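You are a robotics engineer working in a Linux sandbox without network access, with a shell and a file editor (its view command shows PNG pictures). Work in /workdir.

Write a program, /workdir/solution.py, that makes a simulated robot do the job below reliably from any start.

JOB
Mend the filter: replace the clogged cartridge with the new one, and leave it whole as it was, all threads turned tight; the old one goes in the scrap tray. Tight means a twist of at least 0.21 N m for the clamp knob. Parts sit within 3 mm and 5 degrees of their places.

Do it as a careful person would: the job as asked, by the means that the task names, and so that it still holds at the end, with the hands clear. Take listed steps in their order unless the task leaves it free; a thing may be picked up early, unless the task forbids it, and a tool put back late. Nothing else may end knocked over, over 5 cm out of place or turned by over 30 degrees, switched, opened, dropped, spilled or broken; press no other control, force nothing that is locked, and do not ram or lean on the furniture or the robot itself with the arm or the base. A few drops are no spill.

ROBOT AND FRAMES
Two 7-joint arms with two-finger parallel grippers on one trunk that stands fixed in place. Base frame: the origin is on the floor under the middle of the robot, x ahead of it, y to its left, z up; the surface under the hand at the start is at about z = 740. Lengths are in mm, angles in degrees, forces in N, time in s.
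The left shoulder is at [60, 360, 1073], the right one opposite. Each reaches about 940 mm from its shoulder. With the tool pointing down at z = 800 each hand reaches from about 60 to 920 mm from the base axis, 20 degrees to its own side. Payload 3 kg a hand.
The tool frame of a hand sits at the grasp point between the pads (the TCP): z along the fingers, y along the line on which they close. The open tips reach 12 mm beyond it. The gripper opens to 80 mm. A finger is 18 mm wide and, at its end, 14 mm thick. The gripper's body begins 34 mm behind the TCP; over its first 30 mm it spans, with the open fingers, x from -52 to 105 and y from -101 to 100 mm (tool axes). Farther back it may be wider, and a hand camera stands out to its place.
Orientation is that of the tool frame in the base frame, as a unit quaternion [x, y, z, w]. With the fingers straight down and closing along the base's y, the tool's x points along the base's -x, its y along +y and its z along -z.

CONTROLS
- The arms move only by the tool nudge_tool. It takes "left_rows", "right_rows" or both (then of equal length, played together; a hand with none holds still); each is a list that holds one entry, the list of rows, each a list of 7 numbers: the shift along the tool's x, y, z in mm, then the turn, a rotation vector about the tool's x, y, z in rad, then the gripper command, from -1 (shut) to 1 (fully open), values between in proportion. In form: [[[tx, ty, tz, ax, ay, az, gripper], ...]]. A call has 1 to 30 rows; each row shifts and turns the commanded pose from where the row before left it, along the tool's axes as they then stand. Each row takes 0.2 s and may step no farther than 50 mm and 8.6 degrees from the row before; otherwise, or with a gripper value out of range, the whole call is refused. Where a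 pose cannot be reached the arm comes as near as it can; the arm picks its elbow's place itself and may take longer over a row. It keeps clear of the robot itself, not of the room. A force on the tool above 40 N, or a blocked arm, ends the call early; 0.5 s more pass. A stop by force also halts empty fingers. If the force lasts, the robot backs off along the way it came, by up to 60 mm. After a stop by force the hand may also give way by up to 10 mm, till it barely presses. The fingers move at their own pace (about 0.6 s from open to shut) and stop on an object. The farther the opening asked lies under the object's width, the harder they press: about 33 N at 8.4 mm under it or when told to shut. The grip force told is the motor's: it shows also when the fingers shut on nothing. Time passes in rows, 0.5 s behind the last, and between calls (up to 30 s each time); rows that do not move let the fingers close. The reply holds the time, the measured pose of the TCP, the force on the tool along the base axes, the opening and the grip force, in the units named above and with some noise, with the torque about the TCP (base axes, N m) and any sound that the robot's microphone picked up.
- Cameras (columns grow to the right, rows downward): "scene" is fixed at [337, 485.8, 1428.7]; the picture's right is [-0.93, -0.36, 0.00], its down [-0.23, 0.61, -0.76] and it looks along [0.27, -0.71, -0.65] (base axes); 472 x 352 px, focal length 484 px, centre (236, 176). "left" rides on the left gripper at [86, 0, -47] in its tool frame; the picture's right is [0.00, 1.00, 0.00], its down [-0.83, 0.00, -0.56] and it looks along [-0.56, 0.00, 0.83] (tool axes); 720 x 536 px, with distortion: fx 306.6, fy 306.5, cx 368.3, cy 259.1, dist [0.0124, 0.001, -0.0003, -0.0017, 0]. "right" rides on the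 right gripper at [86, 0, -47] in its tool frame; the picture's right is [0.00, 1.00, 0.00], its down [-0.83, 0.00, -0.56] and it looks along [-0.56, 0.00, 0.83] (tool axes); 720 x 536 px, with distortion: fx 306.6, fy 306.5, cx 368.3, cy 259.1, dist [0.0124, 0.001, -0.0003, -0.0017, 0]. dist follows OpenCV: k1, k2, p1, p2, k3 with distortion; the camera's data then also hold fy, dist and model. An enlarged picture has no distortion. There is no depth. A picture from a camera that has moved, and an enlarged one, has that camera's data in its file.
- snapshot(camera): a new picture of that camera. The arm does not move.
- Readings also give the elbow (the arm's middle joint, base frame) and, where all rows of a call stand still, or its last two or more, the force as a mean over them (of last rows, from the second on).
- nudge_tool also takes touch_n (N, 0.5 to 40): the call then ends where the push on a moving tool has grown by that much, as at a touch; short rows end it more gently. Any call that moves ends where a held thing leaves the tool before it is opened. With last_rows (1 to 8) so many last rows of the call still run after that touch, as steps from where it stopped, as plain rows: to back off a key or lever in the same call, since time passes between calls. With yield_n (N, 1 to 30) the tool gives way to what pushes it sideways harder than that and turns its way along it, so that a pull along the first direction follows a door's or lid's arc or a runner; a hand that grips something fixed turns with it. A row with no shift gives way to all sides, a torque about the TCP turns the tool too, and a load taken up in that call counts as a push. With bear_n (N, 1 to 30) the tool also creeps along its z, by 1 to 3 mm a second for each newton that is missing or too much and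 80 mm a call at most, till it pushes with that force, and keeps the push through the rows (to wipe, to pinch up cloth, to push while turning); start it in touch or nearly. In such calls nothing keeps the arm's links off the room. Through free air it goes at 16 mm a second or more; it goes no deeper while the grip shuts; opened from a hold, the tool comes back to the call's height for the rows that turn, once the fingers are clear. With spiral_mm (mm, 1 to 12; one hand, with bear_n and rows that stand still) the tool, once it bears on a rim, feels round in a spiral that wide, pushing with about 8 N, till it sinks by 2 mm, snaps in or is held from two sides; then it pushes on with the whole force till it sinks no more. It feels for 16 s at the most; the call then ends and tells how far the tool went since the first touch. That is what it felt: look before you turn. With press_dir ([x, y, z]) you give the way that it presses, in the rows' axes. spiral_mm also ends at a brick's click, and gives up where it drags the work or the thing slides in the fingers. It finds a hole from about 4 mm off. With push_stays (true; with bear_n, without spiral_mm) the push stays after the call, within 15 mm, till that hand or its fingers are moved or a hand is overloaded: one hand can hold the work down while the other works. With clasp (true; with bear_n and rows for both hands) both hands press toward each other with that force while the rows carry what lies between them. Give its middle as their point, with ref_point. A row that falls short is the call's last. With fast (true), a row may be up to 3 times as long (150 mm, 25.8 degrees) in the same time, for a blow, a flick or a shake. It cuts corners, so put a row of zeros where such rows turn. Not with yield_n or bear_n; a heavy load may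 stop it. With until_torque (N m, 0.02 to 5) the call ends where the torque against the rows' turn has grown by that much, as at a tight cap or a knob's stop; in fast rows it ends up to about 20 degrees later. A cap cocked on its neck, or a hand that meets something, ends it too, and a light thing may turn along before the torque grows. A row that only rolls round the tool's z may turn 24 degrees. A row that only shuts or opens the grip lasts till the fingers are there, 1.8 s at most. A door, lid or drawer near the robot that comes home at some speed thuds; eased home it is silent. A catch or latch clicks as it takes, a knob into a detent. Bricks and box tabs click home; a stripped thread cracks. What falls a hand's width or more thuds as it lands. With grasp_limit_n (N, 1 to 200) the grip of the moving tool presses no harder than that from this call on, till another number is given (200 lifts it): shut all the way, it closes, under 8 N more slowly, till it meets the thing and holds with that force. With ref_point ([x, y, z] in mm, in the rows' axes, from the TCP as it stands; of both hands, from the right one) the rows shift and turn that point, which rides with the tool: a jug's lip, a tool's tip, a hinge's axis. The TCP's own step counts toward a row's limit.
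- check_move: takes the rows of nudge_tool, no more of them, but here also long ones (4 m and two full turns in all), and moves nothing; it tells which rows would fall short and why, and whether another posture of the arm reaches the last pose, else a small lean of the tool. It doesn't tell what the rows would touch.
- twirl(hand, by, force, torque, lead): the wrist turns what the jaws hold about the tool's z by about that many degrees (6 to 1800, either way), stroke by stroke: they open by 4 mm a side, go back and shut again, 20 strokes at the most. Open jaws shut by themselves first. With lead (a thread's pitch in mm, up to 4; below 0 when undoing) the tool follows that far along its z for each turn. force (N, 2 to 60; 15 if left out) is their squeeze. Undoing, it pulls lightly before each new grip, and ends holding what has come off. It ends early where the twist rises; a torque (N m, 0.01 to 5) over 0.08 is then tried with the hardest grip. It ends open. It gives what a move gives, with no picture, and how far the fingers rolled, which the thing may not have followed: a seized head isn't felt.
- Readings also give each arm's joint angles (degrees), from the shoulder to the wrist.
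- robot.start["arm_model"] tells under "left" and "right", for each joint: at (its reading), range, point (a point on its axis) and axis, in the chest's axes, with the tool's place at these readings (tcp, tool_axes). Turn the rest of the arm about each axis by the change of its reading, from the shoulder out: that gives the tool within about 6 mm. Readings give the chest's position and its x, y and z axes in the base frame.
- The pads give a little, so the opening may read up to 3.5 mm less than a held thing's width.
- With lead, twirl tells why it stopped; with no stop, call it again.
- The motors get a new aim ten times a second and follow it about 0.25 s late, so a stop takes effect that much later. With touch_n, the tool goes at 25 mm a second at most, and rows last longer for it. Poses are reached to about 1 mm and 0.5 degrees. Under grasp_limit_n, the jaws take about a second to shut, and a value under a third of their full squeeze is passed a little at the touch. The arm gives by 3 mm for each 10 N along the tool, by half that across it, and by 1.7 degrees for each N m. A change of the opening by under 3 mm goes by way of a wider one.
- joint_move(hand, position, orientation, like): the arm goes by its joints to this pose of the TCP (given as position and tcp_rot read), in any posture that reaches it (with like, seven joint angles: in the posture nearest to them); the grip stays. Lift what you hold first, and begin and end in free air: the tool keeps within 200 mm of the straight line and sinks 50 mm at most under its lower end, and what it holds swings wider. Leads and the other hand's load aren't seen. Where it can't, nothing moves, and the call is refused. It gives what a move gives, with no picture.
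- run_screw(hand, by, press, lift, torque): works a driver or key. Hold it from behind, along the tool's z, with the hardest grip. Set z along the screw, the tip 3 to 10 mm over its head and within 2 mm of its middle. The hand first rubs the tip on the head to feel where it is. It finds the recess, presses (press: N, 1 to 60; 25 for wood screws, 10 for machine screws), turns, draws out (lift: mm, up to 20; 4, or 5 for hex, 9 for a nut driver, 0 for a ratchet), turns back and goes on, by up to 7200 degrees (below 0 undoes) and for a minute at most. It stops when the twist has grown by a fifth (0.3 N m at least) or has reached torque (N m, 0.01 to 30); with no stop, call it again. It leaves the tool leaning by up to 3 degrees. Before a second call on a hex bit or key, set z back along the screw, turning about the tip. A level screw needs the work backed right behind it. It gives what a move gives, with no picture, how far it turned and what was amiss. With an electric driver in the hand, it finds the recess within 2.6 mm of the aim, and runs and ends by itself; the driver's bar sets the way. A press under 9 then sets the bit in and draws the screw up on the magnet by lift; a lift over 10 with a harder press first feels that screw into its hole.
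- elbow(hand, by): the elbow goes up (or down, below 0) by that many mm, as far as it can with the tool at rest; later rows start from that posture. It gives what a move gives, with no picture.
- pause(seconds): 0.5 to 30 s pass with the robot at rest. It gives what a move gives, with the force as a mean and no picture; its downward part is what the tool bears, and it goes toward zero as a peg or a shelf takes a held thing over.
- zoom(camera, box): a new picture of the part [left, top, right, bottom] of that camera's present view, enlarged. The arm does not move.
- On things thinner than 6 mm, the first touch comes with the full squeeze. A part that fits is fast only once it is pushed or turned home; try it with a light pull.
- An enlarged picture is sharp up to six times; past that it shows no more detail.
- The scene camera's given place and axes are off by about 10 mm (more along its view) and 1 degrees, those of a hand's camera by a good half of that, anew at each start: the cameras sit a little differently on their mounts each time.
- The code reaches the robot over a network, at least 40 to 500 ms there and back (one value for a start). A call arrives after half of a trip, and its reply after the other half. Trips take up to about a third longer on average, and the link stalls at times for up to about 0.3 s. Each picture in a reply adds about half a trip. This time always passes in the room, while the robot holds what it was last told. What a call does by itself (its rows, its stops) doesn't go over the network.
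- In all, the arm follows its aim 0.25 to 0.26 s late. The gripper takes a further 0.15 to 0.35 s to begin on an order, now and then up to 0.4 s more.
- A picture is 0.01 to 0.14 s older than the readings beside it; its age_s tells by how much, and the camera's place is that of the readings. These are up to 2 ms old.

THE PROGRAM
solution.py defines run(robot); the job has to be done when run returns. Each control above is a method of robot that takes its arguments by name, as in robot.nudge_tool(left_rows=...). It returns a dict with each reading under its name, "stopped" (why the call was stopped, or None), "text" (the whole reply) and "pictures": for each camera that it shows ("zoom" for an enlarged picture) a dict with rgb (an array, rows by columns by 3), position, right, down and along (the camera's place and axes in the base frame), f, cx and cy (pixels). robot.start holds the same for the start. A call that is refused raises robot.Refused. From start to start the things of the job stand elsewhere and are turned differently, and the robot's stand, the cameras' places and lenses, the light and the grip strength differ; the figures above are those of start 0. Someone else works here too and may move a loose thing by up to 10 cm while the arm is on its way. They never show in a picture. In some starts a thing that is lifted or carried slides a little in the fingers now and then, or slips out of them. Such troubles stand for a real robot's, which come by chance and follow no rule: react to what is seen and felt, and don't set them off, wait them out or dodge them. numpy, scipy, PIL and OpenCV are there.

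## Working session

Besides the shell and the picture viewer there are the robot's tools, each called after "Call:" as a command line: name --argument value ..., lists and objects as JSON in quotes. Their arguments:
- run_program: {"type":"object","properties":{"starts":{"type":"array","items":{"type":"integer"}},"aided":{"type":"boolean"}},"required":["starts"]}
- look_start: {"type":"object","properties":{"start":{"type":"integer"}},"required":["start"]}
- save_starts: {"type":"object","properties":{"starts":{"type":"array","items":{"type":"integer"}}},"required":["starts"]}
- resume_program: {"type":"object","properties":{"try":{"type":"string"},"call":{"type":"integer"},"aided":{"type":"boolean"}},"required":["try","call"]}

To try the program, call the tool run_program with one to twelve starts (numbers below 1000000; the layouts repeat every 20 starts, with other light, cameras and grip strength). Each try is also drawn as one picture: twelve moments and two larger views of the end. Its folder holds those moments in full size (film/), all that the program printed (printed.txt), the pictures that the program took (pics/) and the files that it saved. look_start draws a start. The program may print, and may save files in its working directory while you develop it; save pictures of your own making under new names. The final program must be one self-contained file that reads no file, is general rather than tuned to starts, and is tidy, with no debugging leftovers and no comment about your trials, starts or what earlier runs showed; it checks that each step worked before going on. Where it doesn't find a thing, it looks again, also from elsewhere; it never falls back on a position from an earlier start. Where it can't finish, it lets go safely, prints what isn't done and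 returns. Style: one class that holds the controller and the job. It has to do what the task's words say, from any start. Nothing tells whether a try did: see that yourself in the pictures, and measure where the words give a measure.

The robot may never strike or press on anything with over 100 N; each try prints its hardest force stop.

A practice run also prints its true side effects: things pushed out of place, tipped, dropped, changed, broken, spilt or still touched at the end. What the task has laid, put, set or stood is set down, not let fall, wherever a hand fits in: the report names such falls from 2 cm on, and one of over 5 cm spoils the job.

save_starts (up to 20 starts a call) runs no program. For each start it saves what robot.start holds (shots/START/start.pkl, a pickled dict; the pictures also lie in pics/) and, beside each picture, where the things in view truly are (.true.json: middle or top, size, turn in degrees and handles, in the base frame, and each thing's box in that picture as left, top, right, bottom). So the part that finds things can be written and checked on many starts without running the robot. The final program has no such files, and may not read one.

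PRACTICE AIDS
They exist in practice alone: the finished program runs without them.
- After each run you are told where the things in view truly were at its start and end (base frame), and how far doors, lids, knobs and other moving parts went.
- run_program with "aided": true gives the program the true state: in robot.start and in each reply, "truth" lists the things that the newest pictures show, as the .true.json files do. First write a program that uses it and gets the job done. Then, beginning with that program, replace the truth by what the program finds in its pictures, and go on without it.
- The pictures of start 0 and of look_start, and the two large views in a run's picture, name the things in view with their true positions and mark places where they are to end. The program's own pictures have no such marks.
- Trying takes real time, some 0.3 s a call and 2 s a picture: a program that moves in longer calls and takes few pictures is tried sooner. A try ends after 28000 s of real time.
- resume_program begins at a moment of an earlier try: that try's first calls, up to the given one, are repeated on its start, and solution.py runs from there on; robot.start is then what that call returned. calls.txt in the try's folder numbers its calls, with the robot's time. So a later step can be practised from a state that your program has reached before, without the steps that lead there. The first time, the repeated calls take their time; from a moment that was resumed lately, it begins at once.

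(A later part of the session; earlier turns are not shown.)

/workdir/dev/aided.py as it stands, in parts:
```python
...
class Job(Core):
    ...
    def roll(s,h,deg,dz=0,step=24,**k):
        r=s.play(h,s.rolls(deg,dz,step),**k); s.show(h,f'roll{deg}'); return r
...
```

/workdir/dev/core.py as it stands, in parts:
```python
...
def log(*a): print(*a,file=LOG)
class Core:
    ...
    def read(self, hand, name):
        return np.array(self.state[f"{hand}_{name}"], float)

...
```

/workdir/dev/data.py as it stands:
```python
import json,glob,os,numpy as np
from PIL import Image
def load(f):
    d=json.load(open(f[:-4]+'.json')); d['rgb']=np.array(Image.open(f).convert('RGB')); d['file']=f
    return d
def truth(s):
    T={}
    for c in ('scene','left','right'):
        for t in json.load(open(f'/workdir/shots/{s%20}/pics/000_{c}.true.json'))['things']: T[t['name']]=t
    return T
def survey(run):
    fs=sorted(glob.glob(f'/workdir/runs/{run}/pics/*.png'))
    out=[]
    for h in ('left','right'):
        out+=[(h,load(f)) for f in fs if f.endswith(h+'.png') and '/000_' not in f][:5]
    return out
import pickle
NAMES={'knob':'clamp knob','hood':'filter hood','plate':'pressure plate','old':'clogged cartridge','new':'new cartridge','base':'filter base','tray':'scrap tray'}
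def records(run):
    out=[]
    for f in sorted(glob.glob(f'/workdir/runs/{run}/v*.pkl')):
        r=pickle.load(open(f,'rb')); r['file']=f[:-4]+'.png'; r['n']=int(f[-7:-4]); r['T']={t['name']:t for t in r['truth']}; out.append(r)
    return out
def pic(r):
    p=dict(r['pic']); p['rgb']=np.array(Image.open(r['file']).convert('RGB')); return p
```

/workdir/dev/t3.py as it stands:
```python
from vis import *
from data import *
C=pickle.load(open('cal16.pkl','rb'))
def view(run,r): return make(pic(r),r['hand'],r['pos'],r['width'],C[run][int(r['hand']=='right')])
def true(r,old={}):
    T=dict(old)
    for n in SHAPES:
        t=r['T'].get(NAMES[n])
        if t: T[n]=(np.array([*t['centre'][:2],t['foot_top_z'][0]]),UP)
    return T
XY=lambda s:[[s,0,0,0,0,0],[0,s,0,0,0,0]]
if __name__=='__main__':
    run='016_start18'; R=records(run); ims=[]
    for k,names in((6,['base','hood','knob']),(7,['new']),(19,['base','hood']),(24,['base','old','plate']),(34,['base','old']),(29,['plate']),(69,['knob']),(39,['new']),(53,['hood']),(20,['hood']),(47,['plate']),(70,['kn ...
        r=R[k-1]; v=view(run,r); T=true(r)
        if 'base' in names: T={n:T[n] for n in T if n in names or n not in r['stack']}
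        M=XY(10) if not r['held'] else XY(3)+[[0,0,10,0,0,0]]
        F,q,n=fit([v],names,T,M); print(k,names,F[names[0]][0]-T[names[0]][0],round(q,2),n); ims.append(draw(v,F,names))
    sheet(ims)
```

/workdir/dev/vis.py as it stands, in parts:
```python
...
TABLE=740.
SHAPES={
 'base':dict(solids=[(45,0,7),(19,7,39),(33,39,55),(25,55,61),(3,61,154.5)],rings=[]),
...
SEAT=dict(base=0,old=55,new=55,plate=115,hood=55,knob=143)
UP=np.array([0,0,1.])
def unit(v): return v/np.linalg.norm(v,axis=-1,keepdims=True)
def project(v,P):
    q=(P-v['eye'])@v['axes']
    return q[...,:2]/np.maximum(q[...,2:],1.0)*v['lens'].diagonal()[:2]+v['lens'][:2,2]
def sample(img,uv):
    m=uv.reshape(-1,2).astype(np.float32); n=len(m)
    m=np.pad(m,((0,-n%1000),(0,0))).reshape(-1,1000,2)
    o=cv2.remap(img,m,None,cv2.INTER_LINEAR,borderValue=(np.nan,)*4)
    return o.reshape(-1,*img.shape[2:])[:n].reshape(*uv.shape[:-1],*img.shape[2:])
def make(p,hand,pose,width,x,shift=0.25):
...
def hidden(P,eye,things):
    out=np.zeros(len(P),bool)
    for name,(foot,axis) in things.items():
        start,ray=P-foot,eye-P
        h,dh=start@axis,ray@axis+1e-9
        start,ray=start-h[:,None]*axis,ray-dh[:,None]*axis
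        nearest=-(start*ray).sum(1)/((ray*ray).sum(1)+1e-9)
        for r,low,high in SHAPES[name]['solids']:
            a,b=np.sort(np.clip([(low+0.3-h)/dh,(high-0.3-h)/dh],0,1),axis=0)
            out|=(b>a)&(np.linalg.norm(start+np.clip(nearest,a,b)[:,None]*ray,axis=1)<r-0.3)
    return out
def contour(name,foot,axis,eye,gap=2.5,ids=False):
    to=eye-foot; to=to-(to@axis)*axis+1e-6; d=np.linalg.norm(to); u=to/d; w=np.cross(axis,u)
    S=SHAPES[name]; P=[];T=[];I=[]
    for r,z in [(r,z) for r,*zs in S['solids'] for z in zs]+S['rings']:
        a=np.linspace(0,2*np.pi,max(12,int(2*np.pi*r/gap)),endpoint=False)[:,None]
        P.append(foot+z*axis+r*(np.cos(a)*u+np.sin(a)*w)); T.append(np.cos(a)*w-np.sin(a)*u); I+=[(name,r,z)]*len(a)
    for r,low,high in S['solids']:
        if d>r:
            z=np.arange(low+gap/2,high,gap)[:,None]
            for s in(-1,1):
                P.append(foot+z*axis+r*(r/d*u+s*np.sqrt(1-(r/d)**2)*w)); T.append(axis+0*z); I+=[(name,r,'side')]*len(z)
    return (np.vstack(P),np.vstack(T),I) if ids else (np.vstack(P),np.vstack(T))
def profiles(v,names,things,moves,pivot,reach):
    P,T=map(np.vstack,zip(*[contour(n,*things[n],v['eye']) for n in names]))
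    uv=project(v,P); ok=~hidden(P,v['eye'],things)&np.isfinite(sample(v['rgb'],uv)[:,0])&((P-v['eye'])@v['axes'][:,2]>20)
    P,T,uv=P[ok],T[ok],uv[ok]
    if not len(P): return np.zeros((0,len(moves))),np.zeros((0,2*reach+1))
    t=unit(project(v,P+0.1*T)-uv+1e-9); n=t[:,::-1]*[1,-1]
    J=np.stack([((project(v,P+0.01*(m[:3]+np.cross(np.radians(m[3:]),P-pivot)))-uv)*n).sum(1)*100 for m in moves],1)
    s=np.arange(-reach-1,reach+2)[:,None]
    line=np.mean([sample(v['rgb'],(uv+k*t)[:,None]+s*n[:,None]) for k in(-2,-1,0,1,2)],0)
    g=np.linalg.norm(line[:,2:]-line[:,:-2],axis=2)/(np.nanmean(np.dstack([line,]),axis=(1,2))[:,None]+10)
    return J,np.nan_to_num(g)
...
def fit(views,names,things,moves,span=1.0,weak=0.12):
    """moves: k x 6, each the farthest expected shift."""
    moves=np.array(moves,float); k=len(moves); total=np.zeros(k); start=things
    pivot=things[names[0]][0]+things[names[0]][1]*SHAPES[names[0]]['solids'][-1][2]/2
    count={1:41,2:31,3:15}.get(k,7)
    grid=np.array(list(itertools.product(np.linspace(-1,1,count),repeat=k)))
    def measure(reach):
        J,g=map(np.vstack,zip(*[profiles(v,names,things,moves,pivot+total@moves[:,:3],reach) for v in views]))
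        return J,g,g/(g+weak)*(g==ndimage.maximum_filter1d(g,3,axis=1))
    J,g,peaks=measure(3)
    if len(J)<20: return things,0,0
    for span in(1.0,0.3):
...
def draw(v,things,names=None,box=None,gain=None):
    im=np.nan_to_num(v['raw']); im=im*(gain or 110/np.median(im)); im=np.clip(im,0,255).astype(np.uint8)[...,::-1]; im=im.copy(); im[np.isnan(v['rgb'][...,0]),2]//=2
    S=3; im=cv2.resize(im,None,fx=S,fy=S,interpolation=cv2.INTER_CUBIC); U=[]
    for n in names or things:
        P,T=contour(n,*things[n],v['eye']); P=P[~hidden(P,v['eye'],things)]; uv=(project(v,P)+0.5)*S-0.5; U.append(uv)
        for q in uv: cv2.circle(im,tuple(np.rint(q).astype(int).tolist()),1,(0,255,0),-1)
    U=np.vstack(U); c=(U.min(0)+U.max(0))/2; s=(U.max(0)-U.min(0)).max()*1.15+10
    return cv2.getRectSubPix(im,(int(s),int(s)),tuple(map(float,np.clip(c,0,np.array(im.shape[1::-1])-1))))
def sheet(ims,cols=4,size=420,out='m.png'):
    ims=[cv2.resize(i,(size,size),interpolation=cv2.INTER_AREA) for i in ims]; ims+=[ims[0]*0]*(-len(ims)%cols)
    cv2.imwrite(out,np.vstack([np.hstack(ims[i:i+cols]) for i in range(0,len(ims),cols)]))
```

```bash
cd /workdir/dev; python3 - <<'E'
import re
s=open('vis.py').read()
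s=s[:s.index('SHAPES={')]+'''CART=dict(solids=[(21,0,4),(20,4,56),(21,56,60)],rims=[(21,0),(21,4),(21,56),(21,60),(11,59)])
SHAPES={
 'base':dict(solids=[(45,0,7),(19,7,39),(33,39,55),(25,55,61),(3,61,154.5)],rims=[(45,0),(45,7),(33,39),(33,55),(25,55),(25,61),(3,154.5)]),
 'knob':dict(solids=[(9,0,14),(15.2,14,27.5)],rims=[(9,0),(16.2,14,1),(16.2,26.5,1),(14.8,28,1)]),
 'hood':dict(solids=[(29,0,88)],rims=[(29,0),(29,88),(3.6,88)]),
 'plate':dict(solids=[(21.5,0,4),(9,4,22)],rims=[(21.5,0),(21.5,4),(9,4),(9,22),(3.6,22)]),
 'old':CART,'new':CART}
'''+s[s.index('SEAT='):]
s=s.replace("for name,(foot,axis) in things.items():\n","for name,(foot,axes) in things.items():\n        axis=axes[:,2]\n")
a=s.index('def contour'); b=s.index('def profiles')
s=s[:a]+'''def contour(name,foot,axes,eye,gap=2.0,ids=False):
    to=(eye-foot)@axes; d=np.hypot(*to[:2]); P=[];T=[];I=[]
    for r,z,*lobe in SHAPES[name]['rims']:
        a=np.linspace(0,2*np.pi,max(16,int(2*np.pi*r/gap)),endpoint=False)
        q=(r+sum(lobe)*np.cos(6*a))[:,None]*np.c_[np.cos(a),np.sin(a),0*a]+z*UP
        P.append(q); T.append(unit(np.roll(q,-1,0)-np.roll(q,1,0))); I+=[(r,z)]*len(a)
    for r,low,high in SHAPES[name]['solids']:
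        if d>r and not(name=='knob' and low):
            z=np.arange(low+gap/2,high,gap)[:,None]
            for a in np.arctan2(to[1],to[0])+np.array([-1,1])*np.arccos(r/d):
                P.append([r*np.cos(a),r*np.sin(a),0]+z*UP); T.append(UP+0*z); I+=[(r,-1-low)]*len(z)
    out=foot+np.vstack(P)@axes.T,np.vstack(T)@axes.T
    return (*out,np.array(I)) if ids else out
'''+s[b:]
s=s.replace("things[names[0]][1]*SHAPES","things[names[0]][1][:,2]*SHAPES").replace("(np.nanmean(np.dstack([line,]),axis=(1,2))[:,None]+10)","(np.nansum(line,axis=(1,2))/(np.isfinite(line).sum((1,2))+1)+10)[:,None]")
open('vis.py','w').write(s)
for f in('t3.py','t4.py'):
    t=open(f).read().replace(",UP)",",np.eye(3))"); open(f,'w').write(t)
E
cat > t5.py <<'E'
from t3 import *
from collections import defaultdict
SPIN=[[0,0,0,0,0,30]]
D=defaultdict(list)
for run in ['015_start12','015_start13','016_start17','016_start18']:
    T={}
    for r in records(run):
        T=true(r,T); tag=r['tag'].split()
        if tag[0] not in('find','near','held','aim','mounted','left','knob') or len(tag)<2 or 'fy' not in r['pic'] or (run[-2:]=='18' and r['hand']=='left'): continue
        n='knob' if tag[0]=='knob' else tag[1]
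        if NAMES[n] not in r['T'] or r['T'][NAMES[n]]['tilt']>3: continue
        v=view(run,r); Rt=r['pos'][1]
        for m in r['stack']: T[m]=(T['base'][0]+UP*SEAT[m],np.eye(3))
        for m in (['base']+r['stack'] if n in r['stack'] else [n]):
            if m in('old','plate','new') and 'hood' in r['stack'] and m in r['stack']: continue
            F,q,c=fit([v],[m],T,XY(3)+([[0,0,3,0,0,0]] if r['held']==m else [])+(SPIN if m=='knob' else []))
            if q<0.4: continue
            P,t,I=contour(m,*F[m],v['eye'],ids=True); uv=project(v,P); ok=~hidden(P,v['eye'],F)&np.isfinite(sample(v['rgb'],uv)[:,0]); P,t,I,uv=P[ok],t[ok],I[ok],uv[ok]
            t=unit(project(v,P+.1*t)-uv); nn=t[:,::-1]*[1,-1]; s=np.arange(-4,4.01,0.25)[:,None]
            line=np.mean([sample(v['rgb'],(uv+k*t)[:,None]+s*nn[:,None]) for k in(-1,0,1)],0)
            g=np.nan_to_num(np.linalg.norm(line[:,8:]-line[:,:-8],axis=2)/(np.nanmean(line,axis=(1,2))+10)[:,None]); off=g.argmax(1)*0.25-3
            rad=unit((P-F[m][0])*[1,1,0]); J=np.stack([((project(v,P+.01*d)-uv)*nn).sum(1)*100 for d in(rad,UP)],1)
            for i in range(len(P)): D[m,*I[i]].append((*J[i],off[i],g[i].max()))
for k,e in sorted(D.items()):
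    e=np.array(e); ok=(e[:,3]>0.08)&(abs(e[:,2])<2.9); J,o=e[ok,:2],e[ok,2]; d=np.zeros(2)
    for i in range(20): w=1/(1+((o-J@d)/0.5)**2); d=np.linalg.solve(J.T@(J*w[:,None])+np.eye(2),J.T@(w*o))
    print(k[0],k[1],k[2],len(e),'dr,dz',d,'inl',round((abs(o-J@d)<0.8).sum()/len(e),2),'g',np.median(e[:,3]).round(2))
E
python3 t5.py 2>&1 | grep -v -i warn
```

```text
base 3.0 -62.0 708 dr,dz [-0.09  0.  ] inl 0.69 g 0.61
base 3.0 154.5 448 dr,dz [-0.26 -0.5 ] inl 0.49 g 0.4
base 25.0 -56.0 120 dr,dz [0.03 0.  ] inl 1.0 g 1.18
base 25.0 55.0 717 dr,dz [0.07 0.16] inl 1.0 g 1.2
base 25.0 61.0 998 dr,dz [ 0.21 -3.71] inl 0.66 g 1.25
base 33.0 -40.0 576 dr,dz [-0.35  0.  ] inl 0.57 g 0.21
base 33.0 39.0 1559 dr,dz [-0.35 -0.32] inl 0.41 g 0.33
base 33.0 55.0 2397 dr,dz [ 0.01 -0.9 ] inl 0.68 g 0.35
base 45.0 -1.0 216 dr,dz [-1.06  0.  ] inl 0.52 g 0.46
base 45.0 0.0 1918 dr,dz [-0.65  3.49] inl 0.56 g 0.47
base 45.0 7.0 3215 dr,dz [-0.45 -1.96] inl 0.64 g 0.44
hood 3.6 88.0 237 dr,dz [0.05 0.19] inl 0.71 g 1.38
hood 29.0 -1.0 2388 dr,dz [-0.08  0.  ] inl 0.73 g 0.32
hood 29.0 0.0 1154 dr,dz [-0.02  0.06] inl 0.95 g 0.48
hood 29.0 88.0 2099 dr,dz [-0.01 -0.11] inl 0.79 g 0.43
knob 9.0 -1.0 36 dr,dz [-0.09  0.  ] inl 0.72 g 0.9
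knob 9.0 0.0 251 dr,dz [-0.16 -0.16] inl 0.84 g 0.89
knob 14.8 28.0 780 dr,dz [-0.16  0.01] inl 0.55 g 0.58
knob 16.2 14.0 468 dr,dz [0.06 1.28] inl 0.54 g 0.64
knob 16.2 26.5 699 dr,dz [ 0.31 -0.37] inl 0.62 g 0.64
new 20 -5 951 dr,dz [ 0.47 -0.  ] inl 0.57 g 0.58
new 21 -57 50 dr,dz [-0.16 -0.  ] inl 0.88 g 0.71
new 21 -1 68 dr,dz [-0.64  0.  ] inl 0.46 g 0.84
new 21 0 531 dr,dz [-0.29  0.06] inl 0.61 g 0.96
new 21 4 594 dr,dz [ 0.17 -1.87] inl 0.32 g 1.08
new 21 56 571 dr,dz [-0.18 -0.38] inl 0.85 g 1.27
new 21 60 1126 dr,dz [-0.09  0.02] inl 0.69 g 0.73
old 20 -5 1048 dr,dz [0.46 0.  ] inl 0.72 g 0.86
old 21 -57 64 dr,dz [-0.2  0. ] inl 0.88 g 0.74
old 21 -1 32 dr,dz [-0.16 -0.  ] inl 0.88 g 0.98
old 21 0 253 dr,dz [-0.23  0.38] inl 0.85 g 0.95
old 21 4 278 dr,dz [ 0.05 -2.25] inl 0.68 g 1.16
old 21 56 680 dr,dz [-0.15 -0.33] inl 0.52 g 0.5
old 21 60 1090 dr,dz [-0.1   0.03] inl 0.79 g 0.68
plate 3.6 22.0 443 dr,dz [-0.16  0.15] inl 0.81 g 1.45
plate 9.0 -5.0 414 dr,dz [0.03 0.  ] inl 0.58 g 0.41
plate 9.0 4.0 432 dr,dz [0.13 0.26] inl 0.7 g 0.47
plate 9.0 22.0 735 dr,dz [-0.07  0.05] inl 0.81 g 0.64
plate 21.5 -1.0 108 dr,dz [-0.14  0.  ] inl 0.92 g 0.59
plate 21.5 0.0 987 dr,dz [-0.2  -0.27] inl 0.51 g 0.81
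plate 21.5 4.0 1543 dr,dz [-0.07 -0.32] inl 0.86 g 0.68
```

```bash
cd /workdir/dev; python3 - <<'E'
s=open('vis.py').read()
s=s[:s.index('CART=')]+'''CART=dict(solids=[(20.6,0,60)],rims=[(20.8,0),(20.8,55.6),(20.9,60),(11.5,60)])
SHAPES={
 'base':dict(solids=[(45,0,4),(19,4,39),(33,39,54),(25,54,57),(3,57,154)],rims=[(45,0),(44.6,4.5),(32.7,39),(33,54),(25,55),(25,57),(2.7,154)]),
 'knob':dict(solids=[(9,0,15),(15.2,15,27.5)],rims=[(8.8,0),(16.3,15.2,1),(16.5,26.2,1),(14.7,28,1)]),
 'hood':dict(solids=[(29,0,88)],rims=[(29,0),(29,88),(3.6,88)]),
 'plate':dict(solids=[(21.4,0,3.7),(9,3.7,22)],rims=[(21.3,0),(21.4,3.7),(9,4),(9,22),(3.5,22)]),
 'old':CART,'new':CART}
'''+s[s.index('SEAT='):]
open('vis.py','w').write(s)
E
python3 t5.py 2>&1 | grep -v -i warn | grep -E "^(base|knob|new)"; cat > t6.py <<'E'
from t3 import *
SPIN=[[0,0,0,0,0,30]]
run='016_start18'; R=records(run); ims=[]
for k,names in((69,['knob']),(68,['knob']),(70,['knob']),(15,['knob']),(12,['knob']),(17,['knob']),(35,['base']),(11,['base','hood','knob'])):
    r=R[k-1]; v=view(run,r); T=true(r)
    M=XY(10) if not r['held'] else XY(3)+[[0,0,10,0,0,0]]
    F,q,n=fit([v],names,T,M+(SPIN if names==['knob'] else [])); print(k,names,F[names[0]][0]-T[names[0]][0],round(q,2),n); ims.append(draw(v,F,names))
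sheet(ims,size=360)
E
python3 t6.py
```

```text
base 2.7 154.0 448 dr,dz [ 0.17 -0.16] inl 0.56 g 0.43
base 3.0 -58.0 652 dr,dz [-0.08  0.  ] inl 0.73 g 0.62
base 25.0 -55.0 40 dr,dz [0.08 0.  ] inl 1.0 g 1.17
base 25.0 55.0 816 dr,dz [0.13 0.34] inl 0.99 g 1.21
base 25.0 57.0 971 dr,dz [ 0.26 -1.09] inl 0.92 g 1.3
base 32.7 39.0 1386 dr,dz [ 0.   -0.14] inl 0.4 g 0.35
base 33.0 -40.0 504 dr,dz [-0.36 -0.  ] inl 0.55 g 0.22
base 33.0 54.0 2389 dr,dz [0.01 0.01] inl 0.76 g 0.35
base 44.6 4.5 3158 dr,dz [-0.07  0.35] inl 0.69 g 0.44
base 45.0 -1.0 144 dr,dz [-1.32  0.  ] inl 0.59 g 0.46
base 45.0 0.0 2065 dr,dz [-0.88  2.31] inl 0.63 g 0.48
knob 8.8 0.0 235 dr,dz [ 0.04 -0.  ] inl 0.87 g 0.95
knob 9.0 -1.0 52 dr,dz [-0.1  0. ] inl 0.69 g 0.76
knob 14.7 28.0 735 dr,dz [-0.15  0.03] inl 0.67 g 0.61
knob 16.3 15.2 446 dr,dz [0.12 0.47] inl 0.71 g 0.67
knob 16.5 26.2 662 dr,dz [ 0.04 -0.15] inl 0.7 g 0.67
new 11.5 60.0 711 dr,dz [0.81 0.22] inl 0.43 g 0.43
new 20.6 -1.0 1173 dr,dz [0.01 0.  ] inl 0.76 g 0.66
new 20.8 0.0 540 dr,dz [-0.03  0.29] inl 0.75 g 1.03
new 20.8 55.6 592 dr,dz [-0.01 -0.14] inl 0.88 g 1.26
new 20.9 60.0 1129 dr,dz [ 0.01 -0.01] inl 0.71 g 0.74
69 ['knob'] [-0.37 -0.03  0.  ] 0.93 137
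68 ['knob'] [-1.26  0.19  0.  ] 0.51 132
70 ['knob'] [ 0.2   0.26 -0.71] 0.67 88
15 ['knob'] [-0.93  0.13 -0.37] 0.76 90
12 ['knob'] [0.17 0.63 0.  ] 0.86 135
17 ['knob'] [-0.52  0.08  0.  ] 0.8 132
35 ['base'] [-0.01  0.05  0.01] 0.89 511
11 ['base', 'hood', 'knob'] [-0.46  0.09  0.  ] 0.69 587
```

View /workdir/dev/m.png

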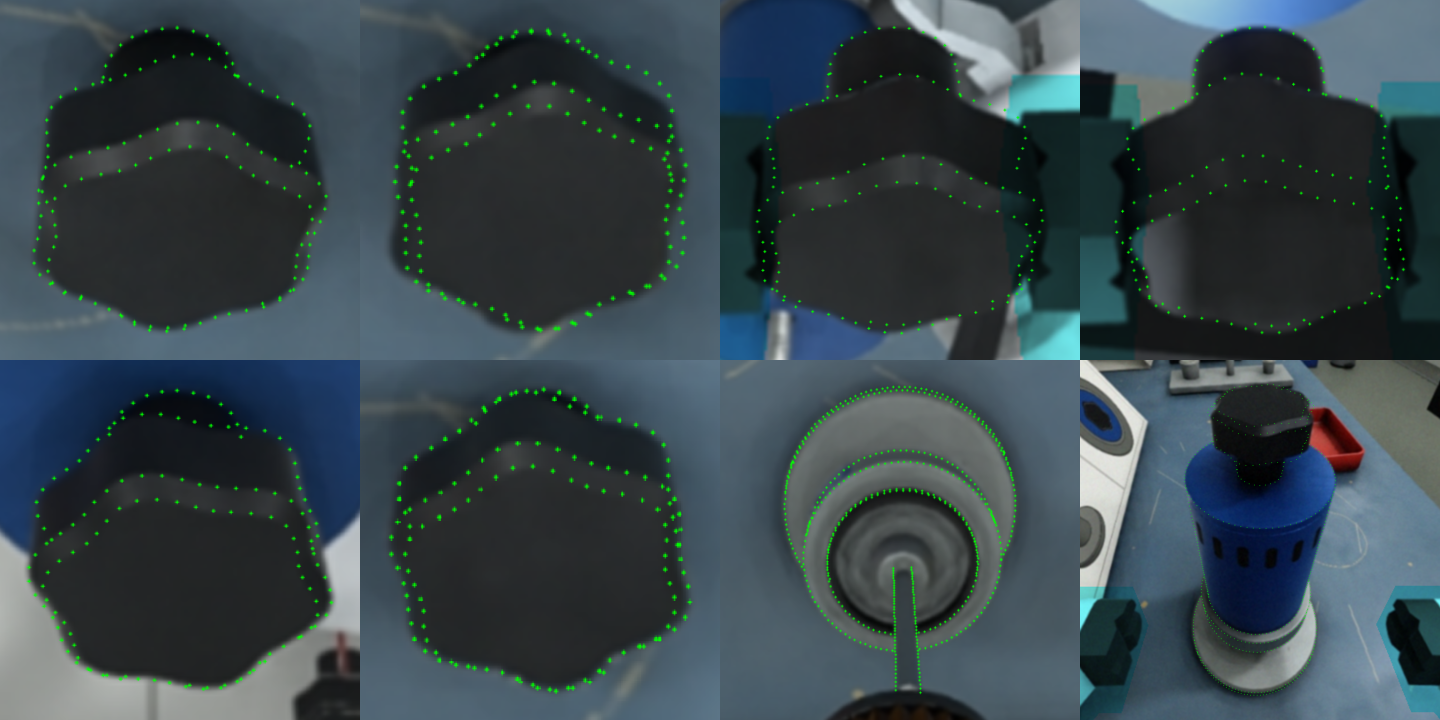

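```bash
cd /workdir/dev; cat > t7.py <<'E'
from t3 import *
from collections import defaultdict
import warnings; warnings.simplefilter('ignore')
C13=pickle.load(open('cal13.pkl','rb'))
def tone(rgb):
    l=np.log(rgb+8); return np.stack([l.mean(-1),l[...,2]-l[...,0],l[...,1]-(l[...,0]+l[...,2])/2],-1)
def toolpose(p):
    R=np.c_[p['right'],p['down'],p['along']]; Rc=np.array([[0,-.829,-.559],[1,0,0],[0,-.559,.829]]); Rt=Rotation.from_matrix(R@Rc.T).as_matrix()
    return np.array(p['position'])-Rt@[86,0,-47],Rt
def sets():
    for s in range(12):
        T={n:(np.array([*t['centre'][:2],t['foot_top_z'][0]]),np.eye(3)) for n in NAMES if (t:=truth(s).get(NAMES[n]))}
        yield f'13_{s}',[(make(p,h,toolpose(p),80,C13[s][int(h=='right')]),T,'survey') for h,p in survey(f'013_start{s}')]
    for run in C:
        T={};L=[]
        for r in records(run):
            T=true(r,T)
            if 'scrap tray' in r['T']: T['tray']=(np.array([*r['T']['scrap tray']['centre'][:2],740]),np.eye(3))
            if 'fy' in r['pic']: L.append((view(run,r),{n:T[n] for n in T if NAMES[n] in r['T']},r['tag']))
        yield run,L
def bench(V):
    G=np.array([(x,y,740.) for x in range(480,660,6) for y in range(-300,300,6)])
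    c=np.vstack([tone(sample(v['rgb'],project(v,G))) for v in V]); c=c[np.isfinite(c[:,0])]; b=np.median(c,0)
    for k in range(5): b=c[np.linalg.norm((c-b)*[0.2,1,1],axis=1)<0.12].mean(0)
    return b
if __name__=='__main__':
  import matplotlib; matplotlib.use('Agg'); import matplotlib.pyplot as plt
  D=defaultdict(list); rng=np.random.default_rng(0)
  for run,L in sets():
    B={h:bench([v for v,T,t in L if v['hand']==h and t=='survey']) for h in('left','right')}
    for v,T,tag in L:
        TT={n:T[n] for n in T if n!='tray'}
        for n,lab,r,z in(('hood','hood',29.2,30),('hood','hood',22,88),('plate','plate',16,4),('plate','plate',9.2,12),('knob','knob',8,28),('knob','knob',17,20),('new','cap',16,60),('new','white',21,30),('old','brown',21,30),('base','foot',40,5),('tray','tray',35,4)):
            if n not in T: continue
            a=rng.uniform(0,7,8); P=T[n][0]+np.c_[r*np.cos(a),r*np.sin(a),z+0*a]; P=P[~hidden(P,v['eye'],TT)]
            if len(P): D[lab].append(tone(sample(v['rgb'],project(v,P)))-B[v['hand']])
  for k in D:
    d=np.vstack(D[k]); d=d[np.isfinite(d[:,0])]; print(k,len(d),np.percentile(d,[10,50,90],axis=0).T.round(2).tolist()); D[k]=d
  im=np.full((600,1400,3),255,np.uint8)
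  for k,c in dict(hood=(255,0,0),plate=(0,180,220),knob=(0,0,0),cap=(120,0,120),white=(200,200,0),brown=(0,60,130),foot=(0,160,0),tray=(0,0,255)).items():
    for l,b,g in D[k][rng.choice(len(D[k]),700)]:
        cv2.circle(im,(int(450+b*170),int(300-l*170)),1,c,-1); cv2.circle(im,(int(1150+b*170),int(300-g*350)),1,c,-1)
  for x in(450,1150): cv2.line(im,(x,0),(x,600),(0,0,0)); cv2.line(im,(0,300),(1400,300),(0,0,0))
  cv2.imwrite('m.png',im)
E
sed -i '/matplotlib/d' t7.py; time python3 t7.py
```

```text
hood 3624 [[-0.81, -0.5, -0.14], [0.1, 0.68, 0.88], [-0.06, -0.01, 0.03]]
knob 4760 [[-1.19, -0.76, -0.38], [-0.26, -0.23, 0.04], [-0.05, -0.02, -0.01]]
cap 2513 [[-0.94, -0.72, -0.48], [-0.27, -0.24, -0.22], [-0.03, -0.02, -0.01]]
white 1369 [[-0.42, -0.09, 0.22], [-0.33, -0.29, -0.15], [-0.02, -0.01, 0.0]]
foot 2123 [[-0.26, -0.01, 0.29], [-0.3, -0.27, -0.25], [-0.01, -0.0, 0.01]]
tray 2344 [[-0.47, -0.22, 0.03], [-1.36, -1.23, -0.92], [-0.44, -0.4, -0.31]]
plate 1117 [[-1.12, -0.59, -0.15], [-2.07, -1.51, -1.28], [0.22, 0.35, 0.49]]
brown 460 [[-1.71, -1.14, -0.46], [-1.7, -1.22, -0.36], [-0.37, -0.07, 0.03]]
real	0m12.985s
user	0m12.389s
sys	0m1.809s
```

View /workdir/dev/m.png

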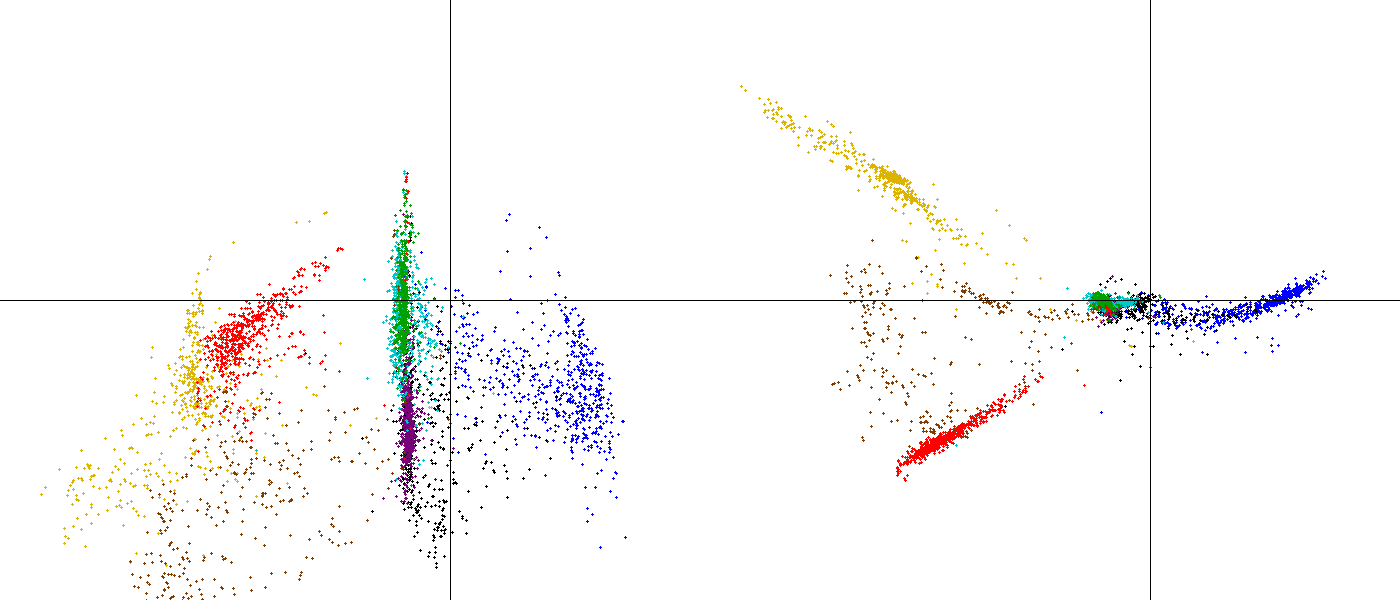

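```bash
cd /workdir/dev; python3 - <<'E'
from data import *
for run in ['014_start1','015_start12','015_start13','016_start14','016_start17','016_start18','016_start8','016_start16','016_start19']:
    T={}; last={}; ph=None
    for r in records(run):
        for n,N in NAMES.items():
            if N in r['T']:
                c=np.array(r['T'][N]['centre'])
                if n in T and np.linalg.norm(c-T[n])>4 and not r['tag'].endswith(n) and n!=r['held'] or (n in T and np.linalg.norm(c-T[n])>4 and r['tag'].split()[0] in('find','near','search') and n!=r['held']):
                    print(run,n,T[n],'->',c,'tilt',r['T'][N]['tilt'],'seen',last[n],'now',r['n'],r['tag'],r['pos'][0].round())
                T[n]=c; last[n]=(r['n'],r['tag'])
    print(run,'end',r['n'],r['tag'])
E
grep -n -i "thud\|left the tool" ../runs/01[456]*/log.txt | cut -c1-200
```

```text
014_start1 end 22 lost
015_start12 plate [ 660. -167.  751.] -> [ 651. -251.  751.] tilt 0 seen (40, 'find plate') now 41 near plate [ 659. -167.  786.]
015_start12 end 55 lost
015_start13 end 44 lost
016_start14 plate [621.  43. 866.] -> [622.  41. 871.] tilt 0 seen (45, 'down plate') now 46 lost [622.  41. 884.]
016_start14 plate [622.  41. 871.] -> [ 479.  171. 1107.] tilt 0 seen (46, 'lost') now 47 search plate [ 479.  171. 1120.]
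016_start14 plate [ 479.  171. 1107.] -> [479. 171. 751.] tilt 0 seen (47, 'search plate') now 48 find plate [478. 171. 829.]
016_start14 end 72 done
016_start17 new [642. 130. 825.] -> [644. 129. 830.] tilt 0 seen (38, 'down new') now 39 lost [644. 129. 870.]
016_start17 new [644. 129. 830.] -> [ 482.  170. 1080.] tilt 0 seen (39, 'lost') now 40 search new [ 483.  170. 1120.]
016_start17 new [ 482.  170. 1080.] -> [488. 173. 770.] tilt 0 seen (40, 'search new') now 41 find new [481. 171. 877.]
016_start17 end 72 done
016_start18 plate [614. -94. 923.] -> [522. -32. 751.] tilt 0 seen (25, 'held plate') now 26 lost [502. -36. 931.]
016_start18 plate [615. -93. 866.] -> [ 624. -117.  872.] tilt 11 seen (54, 'held hood') now 55 aim hood [614. -93. 984.]
016_start18 new [615. -94. 825.] -> [ 621. -110.  832.] tilt 11 seen (54, 'held hood') now 55 aim hood [614. -93. 984.]
016_start18 base [615. -93. 817.] -> [ 621. -108.  824.] tilt 11 seen (54, 'held hood') now 55 aim hood [614. -93. 984.]
016_start18 plate [ 624. -117.  872.] -> [ 632. -134.  873.] tilt 19 seen (56, 'aim hood') now 57 down hood [ 621. -109.  978.]
016_start18 new [ 621. -110.  832.] -> [ 627. -122.  834.] tilt 19 seen (56, 'aim hood') now 57 down hood [ 621. -109.  978.]
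016_start18 base [ 621. -108.  824.] -> [ 626. -119.  827.] tilt 19 seen (56, 'aim hood') now 57 down hood [ 621. -109.  978.]
016_start18 hood [ 620. -109.  930.] -> [ 622. -109.  936.] tilt 0 seen (57, 'down hood') now 58 lost [ 623. -109.  984.]
016_start18 hood [ 622. -109.  936.] -> [ 477.  168. 1073.] tilt 1 seen (58, 'lost') now 59 search hood [ 478.  168. 1121.]
016_start18 plate [ 631. -133.  873.] -> [613. -91. 866.] tilt 0 seen (58, 'lost') now 59 search hood [ 478.  168. 1121.]
016_start18 new [ 626. -121.  834.] -> [613. -91. 825.] tilt 0 seen (58, 'lost') now 59 search hood [ 478.  168. 1121.]
016_start18 base [ 625. -119.  827.] -> [614. -91. 817.] tilt 0 seen (58, 'lost') now 59 search hood [ 478.  168. 1121.]
016_start18 hood [ 477.  168. 1073.] -> [476. 168. 784.] tilt 0 seen (59, 'search hood') now 60 find hood [476. 166. 884.]
016_start18 knob [614. -92. 902.] -> [614. -92. 897.] tilt 0 seen (75, 'start') now 76 seated [614. -92. 906.]
016_start18 end 77 done
016_start8 end 13 lost
016_start16 end 12 lost
016_start19 end 13 lost
../runs/015_start13/log.txt:182:->[553. -67. 932.] t 351.6 W 632 r [530.2 -18.  931.2] yt [30.9 -0. ] F [0.3, -0.2, 0.1] T [0.02, 0.01, 0.01] w 0.0 28.8 j [-16  26  54 118 -28  49  24] ['heard: thud',
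../runs/016_start14/log.txt:241:jaw t 389.3 W 814 l [ 478.9  171.2 1119.9] yt [-0.   0.1] F [-0.15, -0.14, -0.2] T [-0.01, -0.01, 0.0] w 35.0 0.2 j [-11 -20  32 130  12  68  15] ['heard: thud']
../runs/016_start17/log.txt:234:jaw t 381.5 W 756 l [ 482.6  170.2 1119.9] yt [-0.2 -0.2] F [0.13, 0.12, -0.08] T [0.02, 0.02, -0.02] w 58.8 0.1 j [-30 -26  48 128  20  71   8] ['heard: thud']
../runs/016_start18/log.txt:114:->[500. -33. 932.] t 256.0 W 547 r [502.5 -35.7 931. ] yt [-178.7   -0.1] F [0.9, -0.3, 0.3] T [0.01, 0.02, -0.02] w 0.0 23.7 j [ -38   46   80  123  -54   61 -109] ['s
../runs/016_start18/log.txt:295:jaw t 547.6 W 1035 l [ 477.9  167.4 1120.9] yt [-0.   0.2] F [-0.08, -0.2, -0.4] T [0.0, -0.02, 0.01] w 74.5 0.2 j [ 13 -18  11 130   3  67  22] ['heard: thud']
```

```bash
cd /workdir/dev; cat > t8.py <<'E'
from t3 import *
from t7 import toolpose
import warnings; warnings.simplefilter('ignore')
def matches(V):
    sift=cv2.SIFT_create(2500,contrastThreshold=0.015,enable_precise_upscale=True); F=[]
    for p in V:
        k,d=sift.detectAndCompute(cv2.cvtColor(p['rgb'],cv2.COLOR_RGB2GRAY),None); F.append((np.array([q.pt for q in k]),np.sqrt(d/d.sum(1,keepdims=True))))
    M=[]
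    for i,j in itertools.combinations(range(len(V)),2):
        s=F[i][1]@F[j][1].T; b=s.argmax(1); top=np.partition(s,-2,axis=1)[:,-2:]
        ok=(s.argmax(0)[b]==np.arange(len(b)))&(1-top[:,1]<0.7*(1-top[:,0])); M.append((i,j,F[i][0][ok],F[j][0][b[ok]]))
    return M
def solve(V,hs,M,shift,wz):
    def ray(p,pts):
        K=np.array([[p['f'],0,p['cx']],[0,p['fy'],p['cy']],[0,0,1]]); n=cv2.undistortPoints((pts+shift)[:,None],K,np.array(p['dist'],float))[:,0]; return unit(np.c_[n,np.ones(len(n))])
    M=[m for m in M if len(m[2])]
    I=np.concatenate([[m[0]]*len(m[2]) for m in M]);J=np.concatenate([[m[1]]*len(m[2]) for m in M]);A=np.vstack([ray(V[m[0]],m[2]) for m in M]);B=np.vstack([ray(V[m[1]],m[3]) for m in M])
    R0=np.array([Rotation.from_matrix(np.c_[p['right'],p['down'],p['along']]).as_matrix() for p in V]);c0=np.array([p['position'] for p in V])
    def geom(x):
        x=x.reshape(2,-1)[hs]; R=R0@Rotation.from_rotvec(x[:,3:6],degrees=True).as_matrix(); c=c0+np.einsum('nij,nj->ni',R0,x[:,:3])
        a=np.einsum('nij,nj->ni',R[I],A);b=np.einsum('nij,nj->ni',R[J],B);t=c[J]-c[I]; n=np.cross(a,b);nn=(n*n).sum(1)
        la=(np.cross(t,b)*n).sum(1)/nn;lb=(np.cross(t,a)*n).sum(1)/nn
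        return (t*n).sum(1)/np.sqrt((np.cross(t,a)**2).sum(1)+(np.cross(t,b)**2).sum(1))*306,la,lb,c[I]+a*la[:,None],np.sqrt(nn)
    x=np.zeros(12)
    for gate in(12,4,1.5,1):
        e,la,lb,P,s=geom(x); ok=(abs(e)<gate)&(la>120)&(lb>120)&(la<1200)&(lb<1200); flat=ok&(abs(P[:,2]-740)<3)&(gate<2)
        def f(x):
            e,la,lb,P,s=geom(x); return np.r_[e[ok],wz*((P[:,2]-740)*s*306/la)[flat]]
        r=least_squares(f,x,loss='cauchy',f_scale=gate/4); x=r.x
    return x.reshape(2,6),r.cost/len(r.fun),flat.sum()
res={}
for run in ['015_start12','015_start13','016_start14','016_start17','016_start18']:
    R=records(run); S=[r for r in R if r['tag']=='survey']; V=[pic(r) for r in S]; hs=np.array([r['hand']=='right' for r in S],int); M=matches(V)
    for shift,wz in((0,0),(0.25,0),(0.5,0),(0,0.7),(0.25,0.7),(0.5,0.7)):
        x,c,nf=solve(V,hs,M,shift,wz); T={}; E={}
        for r in R:
            T=true(r,T); tag=r['tag'].split()
            if tag[0] not in('near','held') or len(tag)<2 or tag[1] not in('hood','plate') or NAMES[tag[1]] not in r['T']: continue
            n=tag[1]; v=make(pic(r),r['hand'],r['pos'],r['width'],x[int(r['hand']=='right')],shift); Rt=r['pos'][1]
            F,q,_=fit([v],[n],T,XY(3)+([[0,0,3,0,0,0]] if r['held'] else []))
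            e=Rt.T@(F[n][0]-T[n][0])
            if r['held']: e[1]=(Rt.T@(F[n][0]-r['pos'][0]))[1]
            E.setdefault((r['hand'][0],tag[0]),[]).append(e)
        print(run,shift,wz,round(c*1e3,2),nf,' '.join(f'{k[0]}{k[1][0]}{np.mean(e,0).round(1)[:3 if k[1]=="held" else 2]}' for k,e in E.items()))
E
time python3 t8.py
```

```text
015_start12 0 0 18.28 97 rn[-0.7  0.8] rh[ -0.3 -27.3   0.2]
015_start12 0.25 0 18.13 99 rn[-0.9  0.7] rh[ -0.3 -27.3  -0. ]
015_start12 0.5 0 18.19 95 rn[-1.1  0.5] rh[ -0.3 -27.4  -0.3]
015_start12 0 0.7 18.81 100 rn[-0.5  0.8] rh[ -0.1 -27.3   0.2]
015_start12 0.25 0.7 18.78 97 rn[-0.5  0.7] rh[ -0.1 -27.3   0.2]
015_start12 0.5 0.7 19.06 94 rn[-0.6  0.6] rh[ -0.1 -27.4   0. ]
015_start13 0 0 21.07 56 rn[ 0.3 -0.2] rh[0.  0.  0.1]
015_start13 0.25 0 20.7 56 rn[ 0.3 -0.3] rh[ 0.2 -0.1 -0.1]
015_start13 0.5 0 20.52 58 rn[ 0.2 -0.3] rh[ 0.1 -0.1 -0.2]
015_start13 0 0.7 21.61 57 rn[ 0.5 -0.2] rh[0.2 0.  0.2]
015_start13 0.25 0.7 21.21 58 rn[ 0.5 -0.3] rh[ 0.2 -0.1  0.1]
015_start13 0.5 0.7 21.09 59 rn[ 0.4 -0.3] rh[ 0.2 -0.1 -0.1]
016_start14 0 0 19.62 108 ln[0.3 0.6] lh[0.1 0.9 0.9]
016_start14 0.25 0 19.1 110 ln[0.3 0.5] lh[0.1 0.8 0.7]
016_start14 0.5 0 18.57 110 ln[0.3 0.5] lh[0.1 0.7 0.4]
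016_start14 0 0.7 20.44 105 ln[0.1 0.6] lh[-0.2  0.9  0.5]
016_start14 0.25 0.7 19.72 110 ln[0.1 0.5] lh[-0.1  0.8  0.4]
016_start14 0.5 0.7 19.2 109 ln[0.2 0.5] lh[0.  0.7 0.3]
016_start17 0 0 20.55 62 ln[0.5 1. ] lh[ 0.2  1.2 -0.7]
016_start17 0.25 0 20.54 64 ln[0.4 0.8] lh[ 0.3  1.1 -0.8]
016_start17 0.5 0 20.43 66 ln[0.3 0.7] lh[ 0.3  1.  -1. ]
016_start17 0 0.7 20.94 64 ln[-0.3  1. ] lh[ 0.   1.3 -1.2]
016_start17 0.25 0.7 20.86 64 ln[-0.3  1. ] lh[ 0.2  1.2 -1.3]
016_start17 0.5 0.7 20.98 64 ln[-0.3  0.8] lh[ 0.2  1.  -1.3]
016_start18 0 0 18.89 33 rn[0.5 0.7] rh[0.5 0.2 0.2] ln[-0.   1.1] lh[-0.3  1.1  1. ]
016_start18 0.25 0 19.02 31 rn[0.2 0.6] rh[ 0.5  0.1 -0.1] ln[0.1 1. ] lh[-0.3  1.   0.7]
016_start18 0.5 0 19.09 29 rn[-0.1  0.5] rh[ 0.6  0.1 -0.3] ln[0.1 0.9] lh[0.1 0.8 0.4]
016_start18 0 0.7 19.39 32 rn[0.4 0.7] rh[0.7 0.2 0. ] ln[0.1 1.1] lh[-0.4  1.   0.9]
016_start18 0.25 0.7 19.44 30 rn[0.1 0.6] rh[ 0.5  0.2 -0.1] ln[-0.  1.] lh[-0.3  0.9  0.7]
016_start18 0.5 0.7 19.48 29 rn[-0.1  0.6] rh[ 0.5  0.1 -0.3] ln[-0.   0.9] lh[0.  0.8 0.4]
real	0m29.663s
user	0m55.113s
sys	0m0.691s
```

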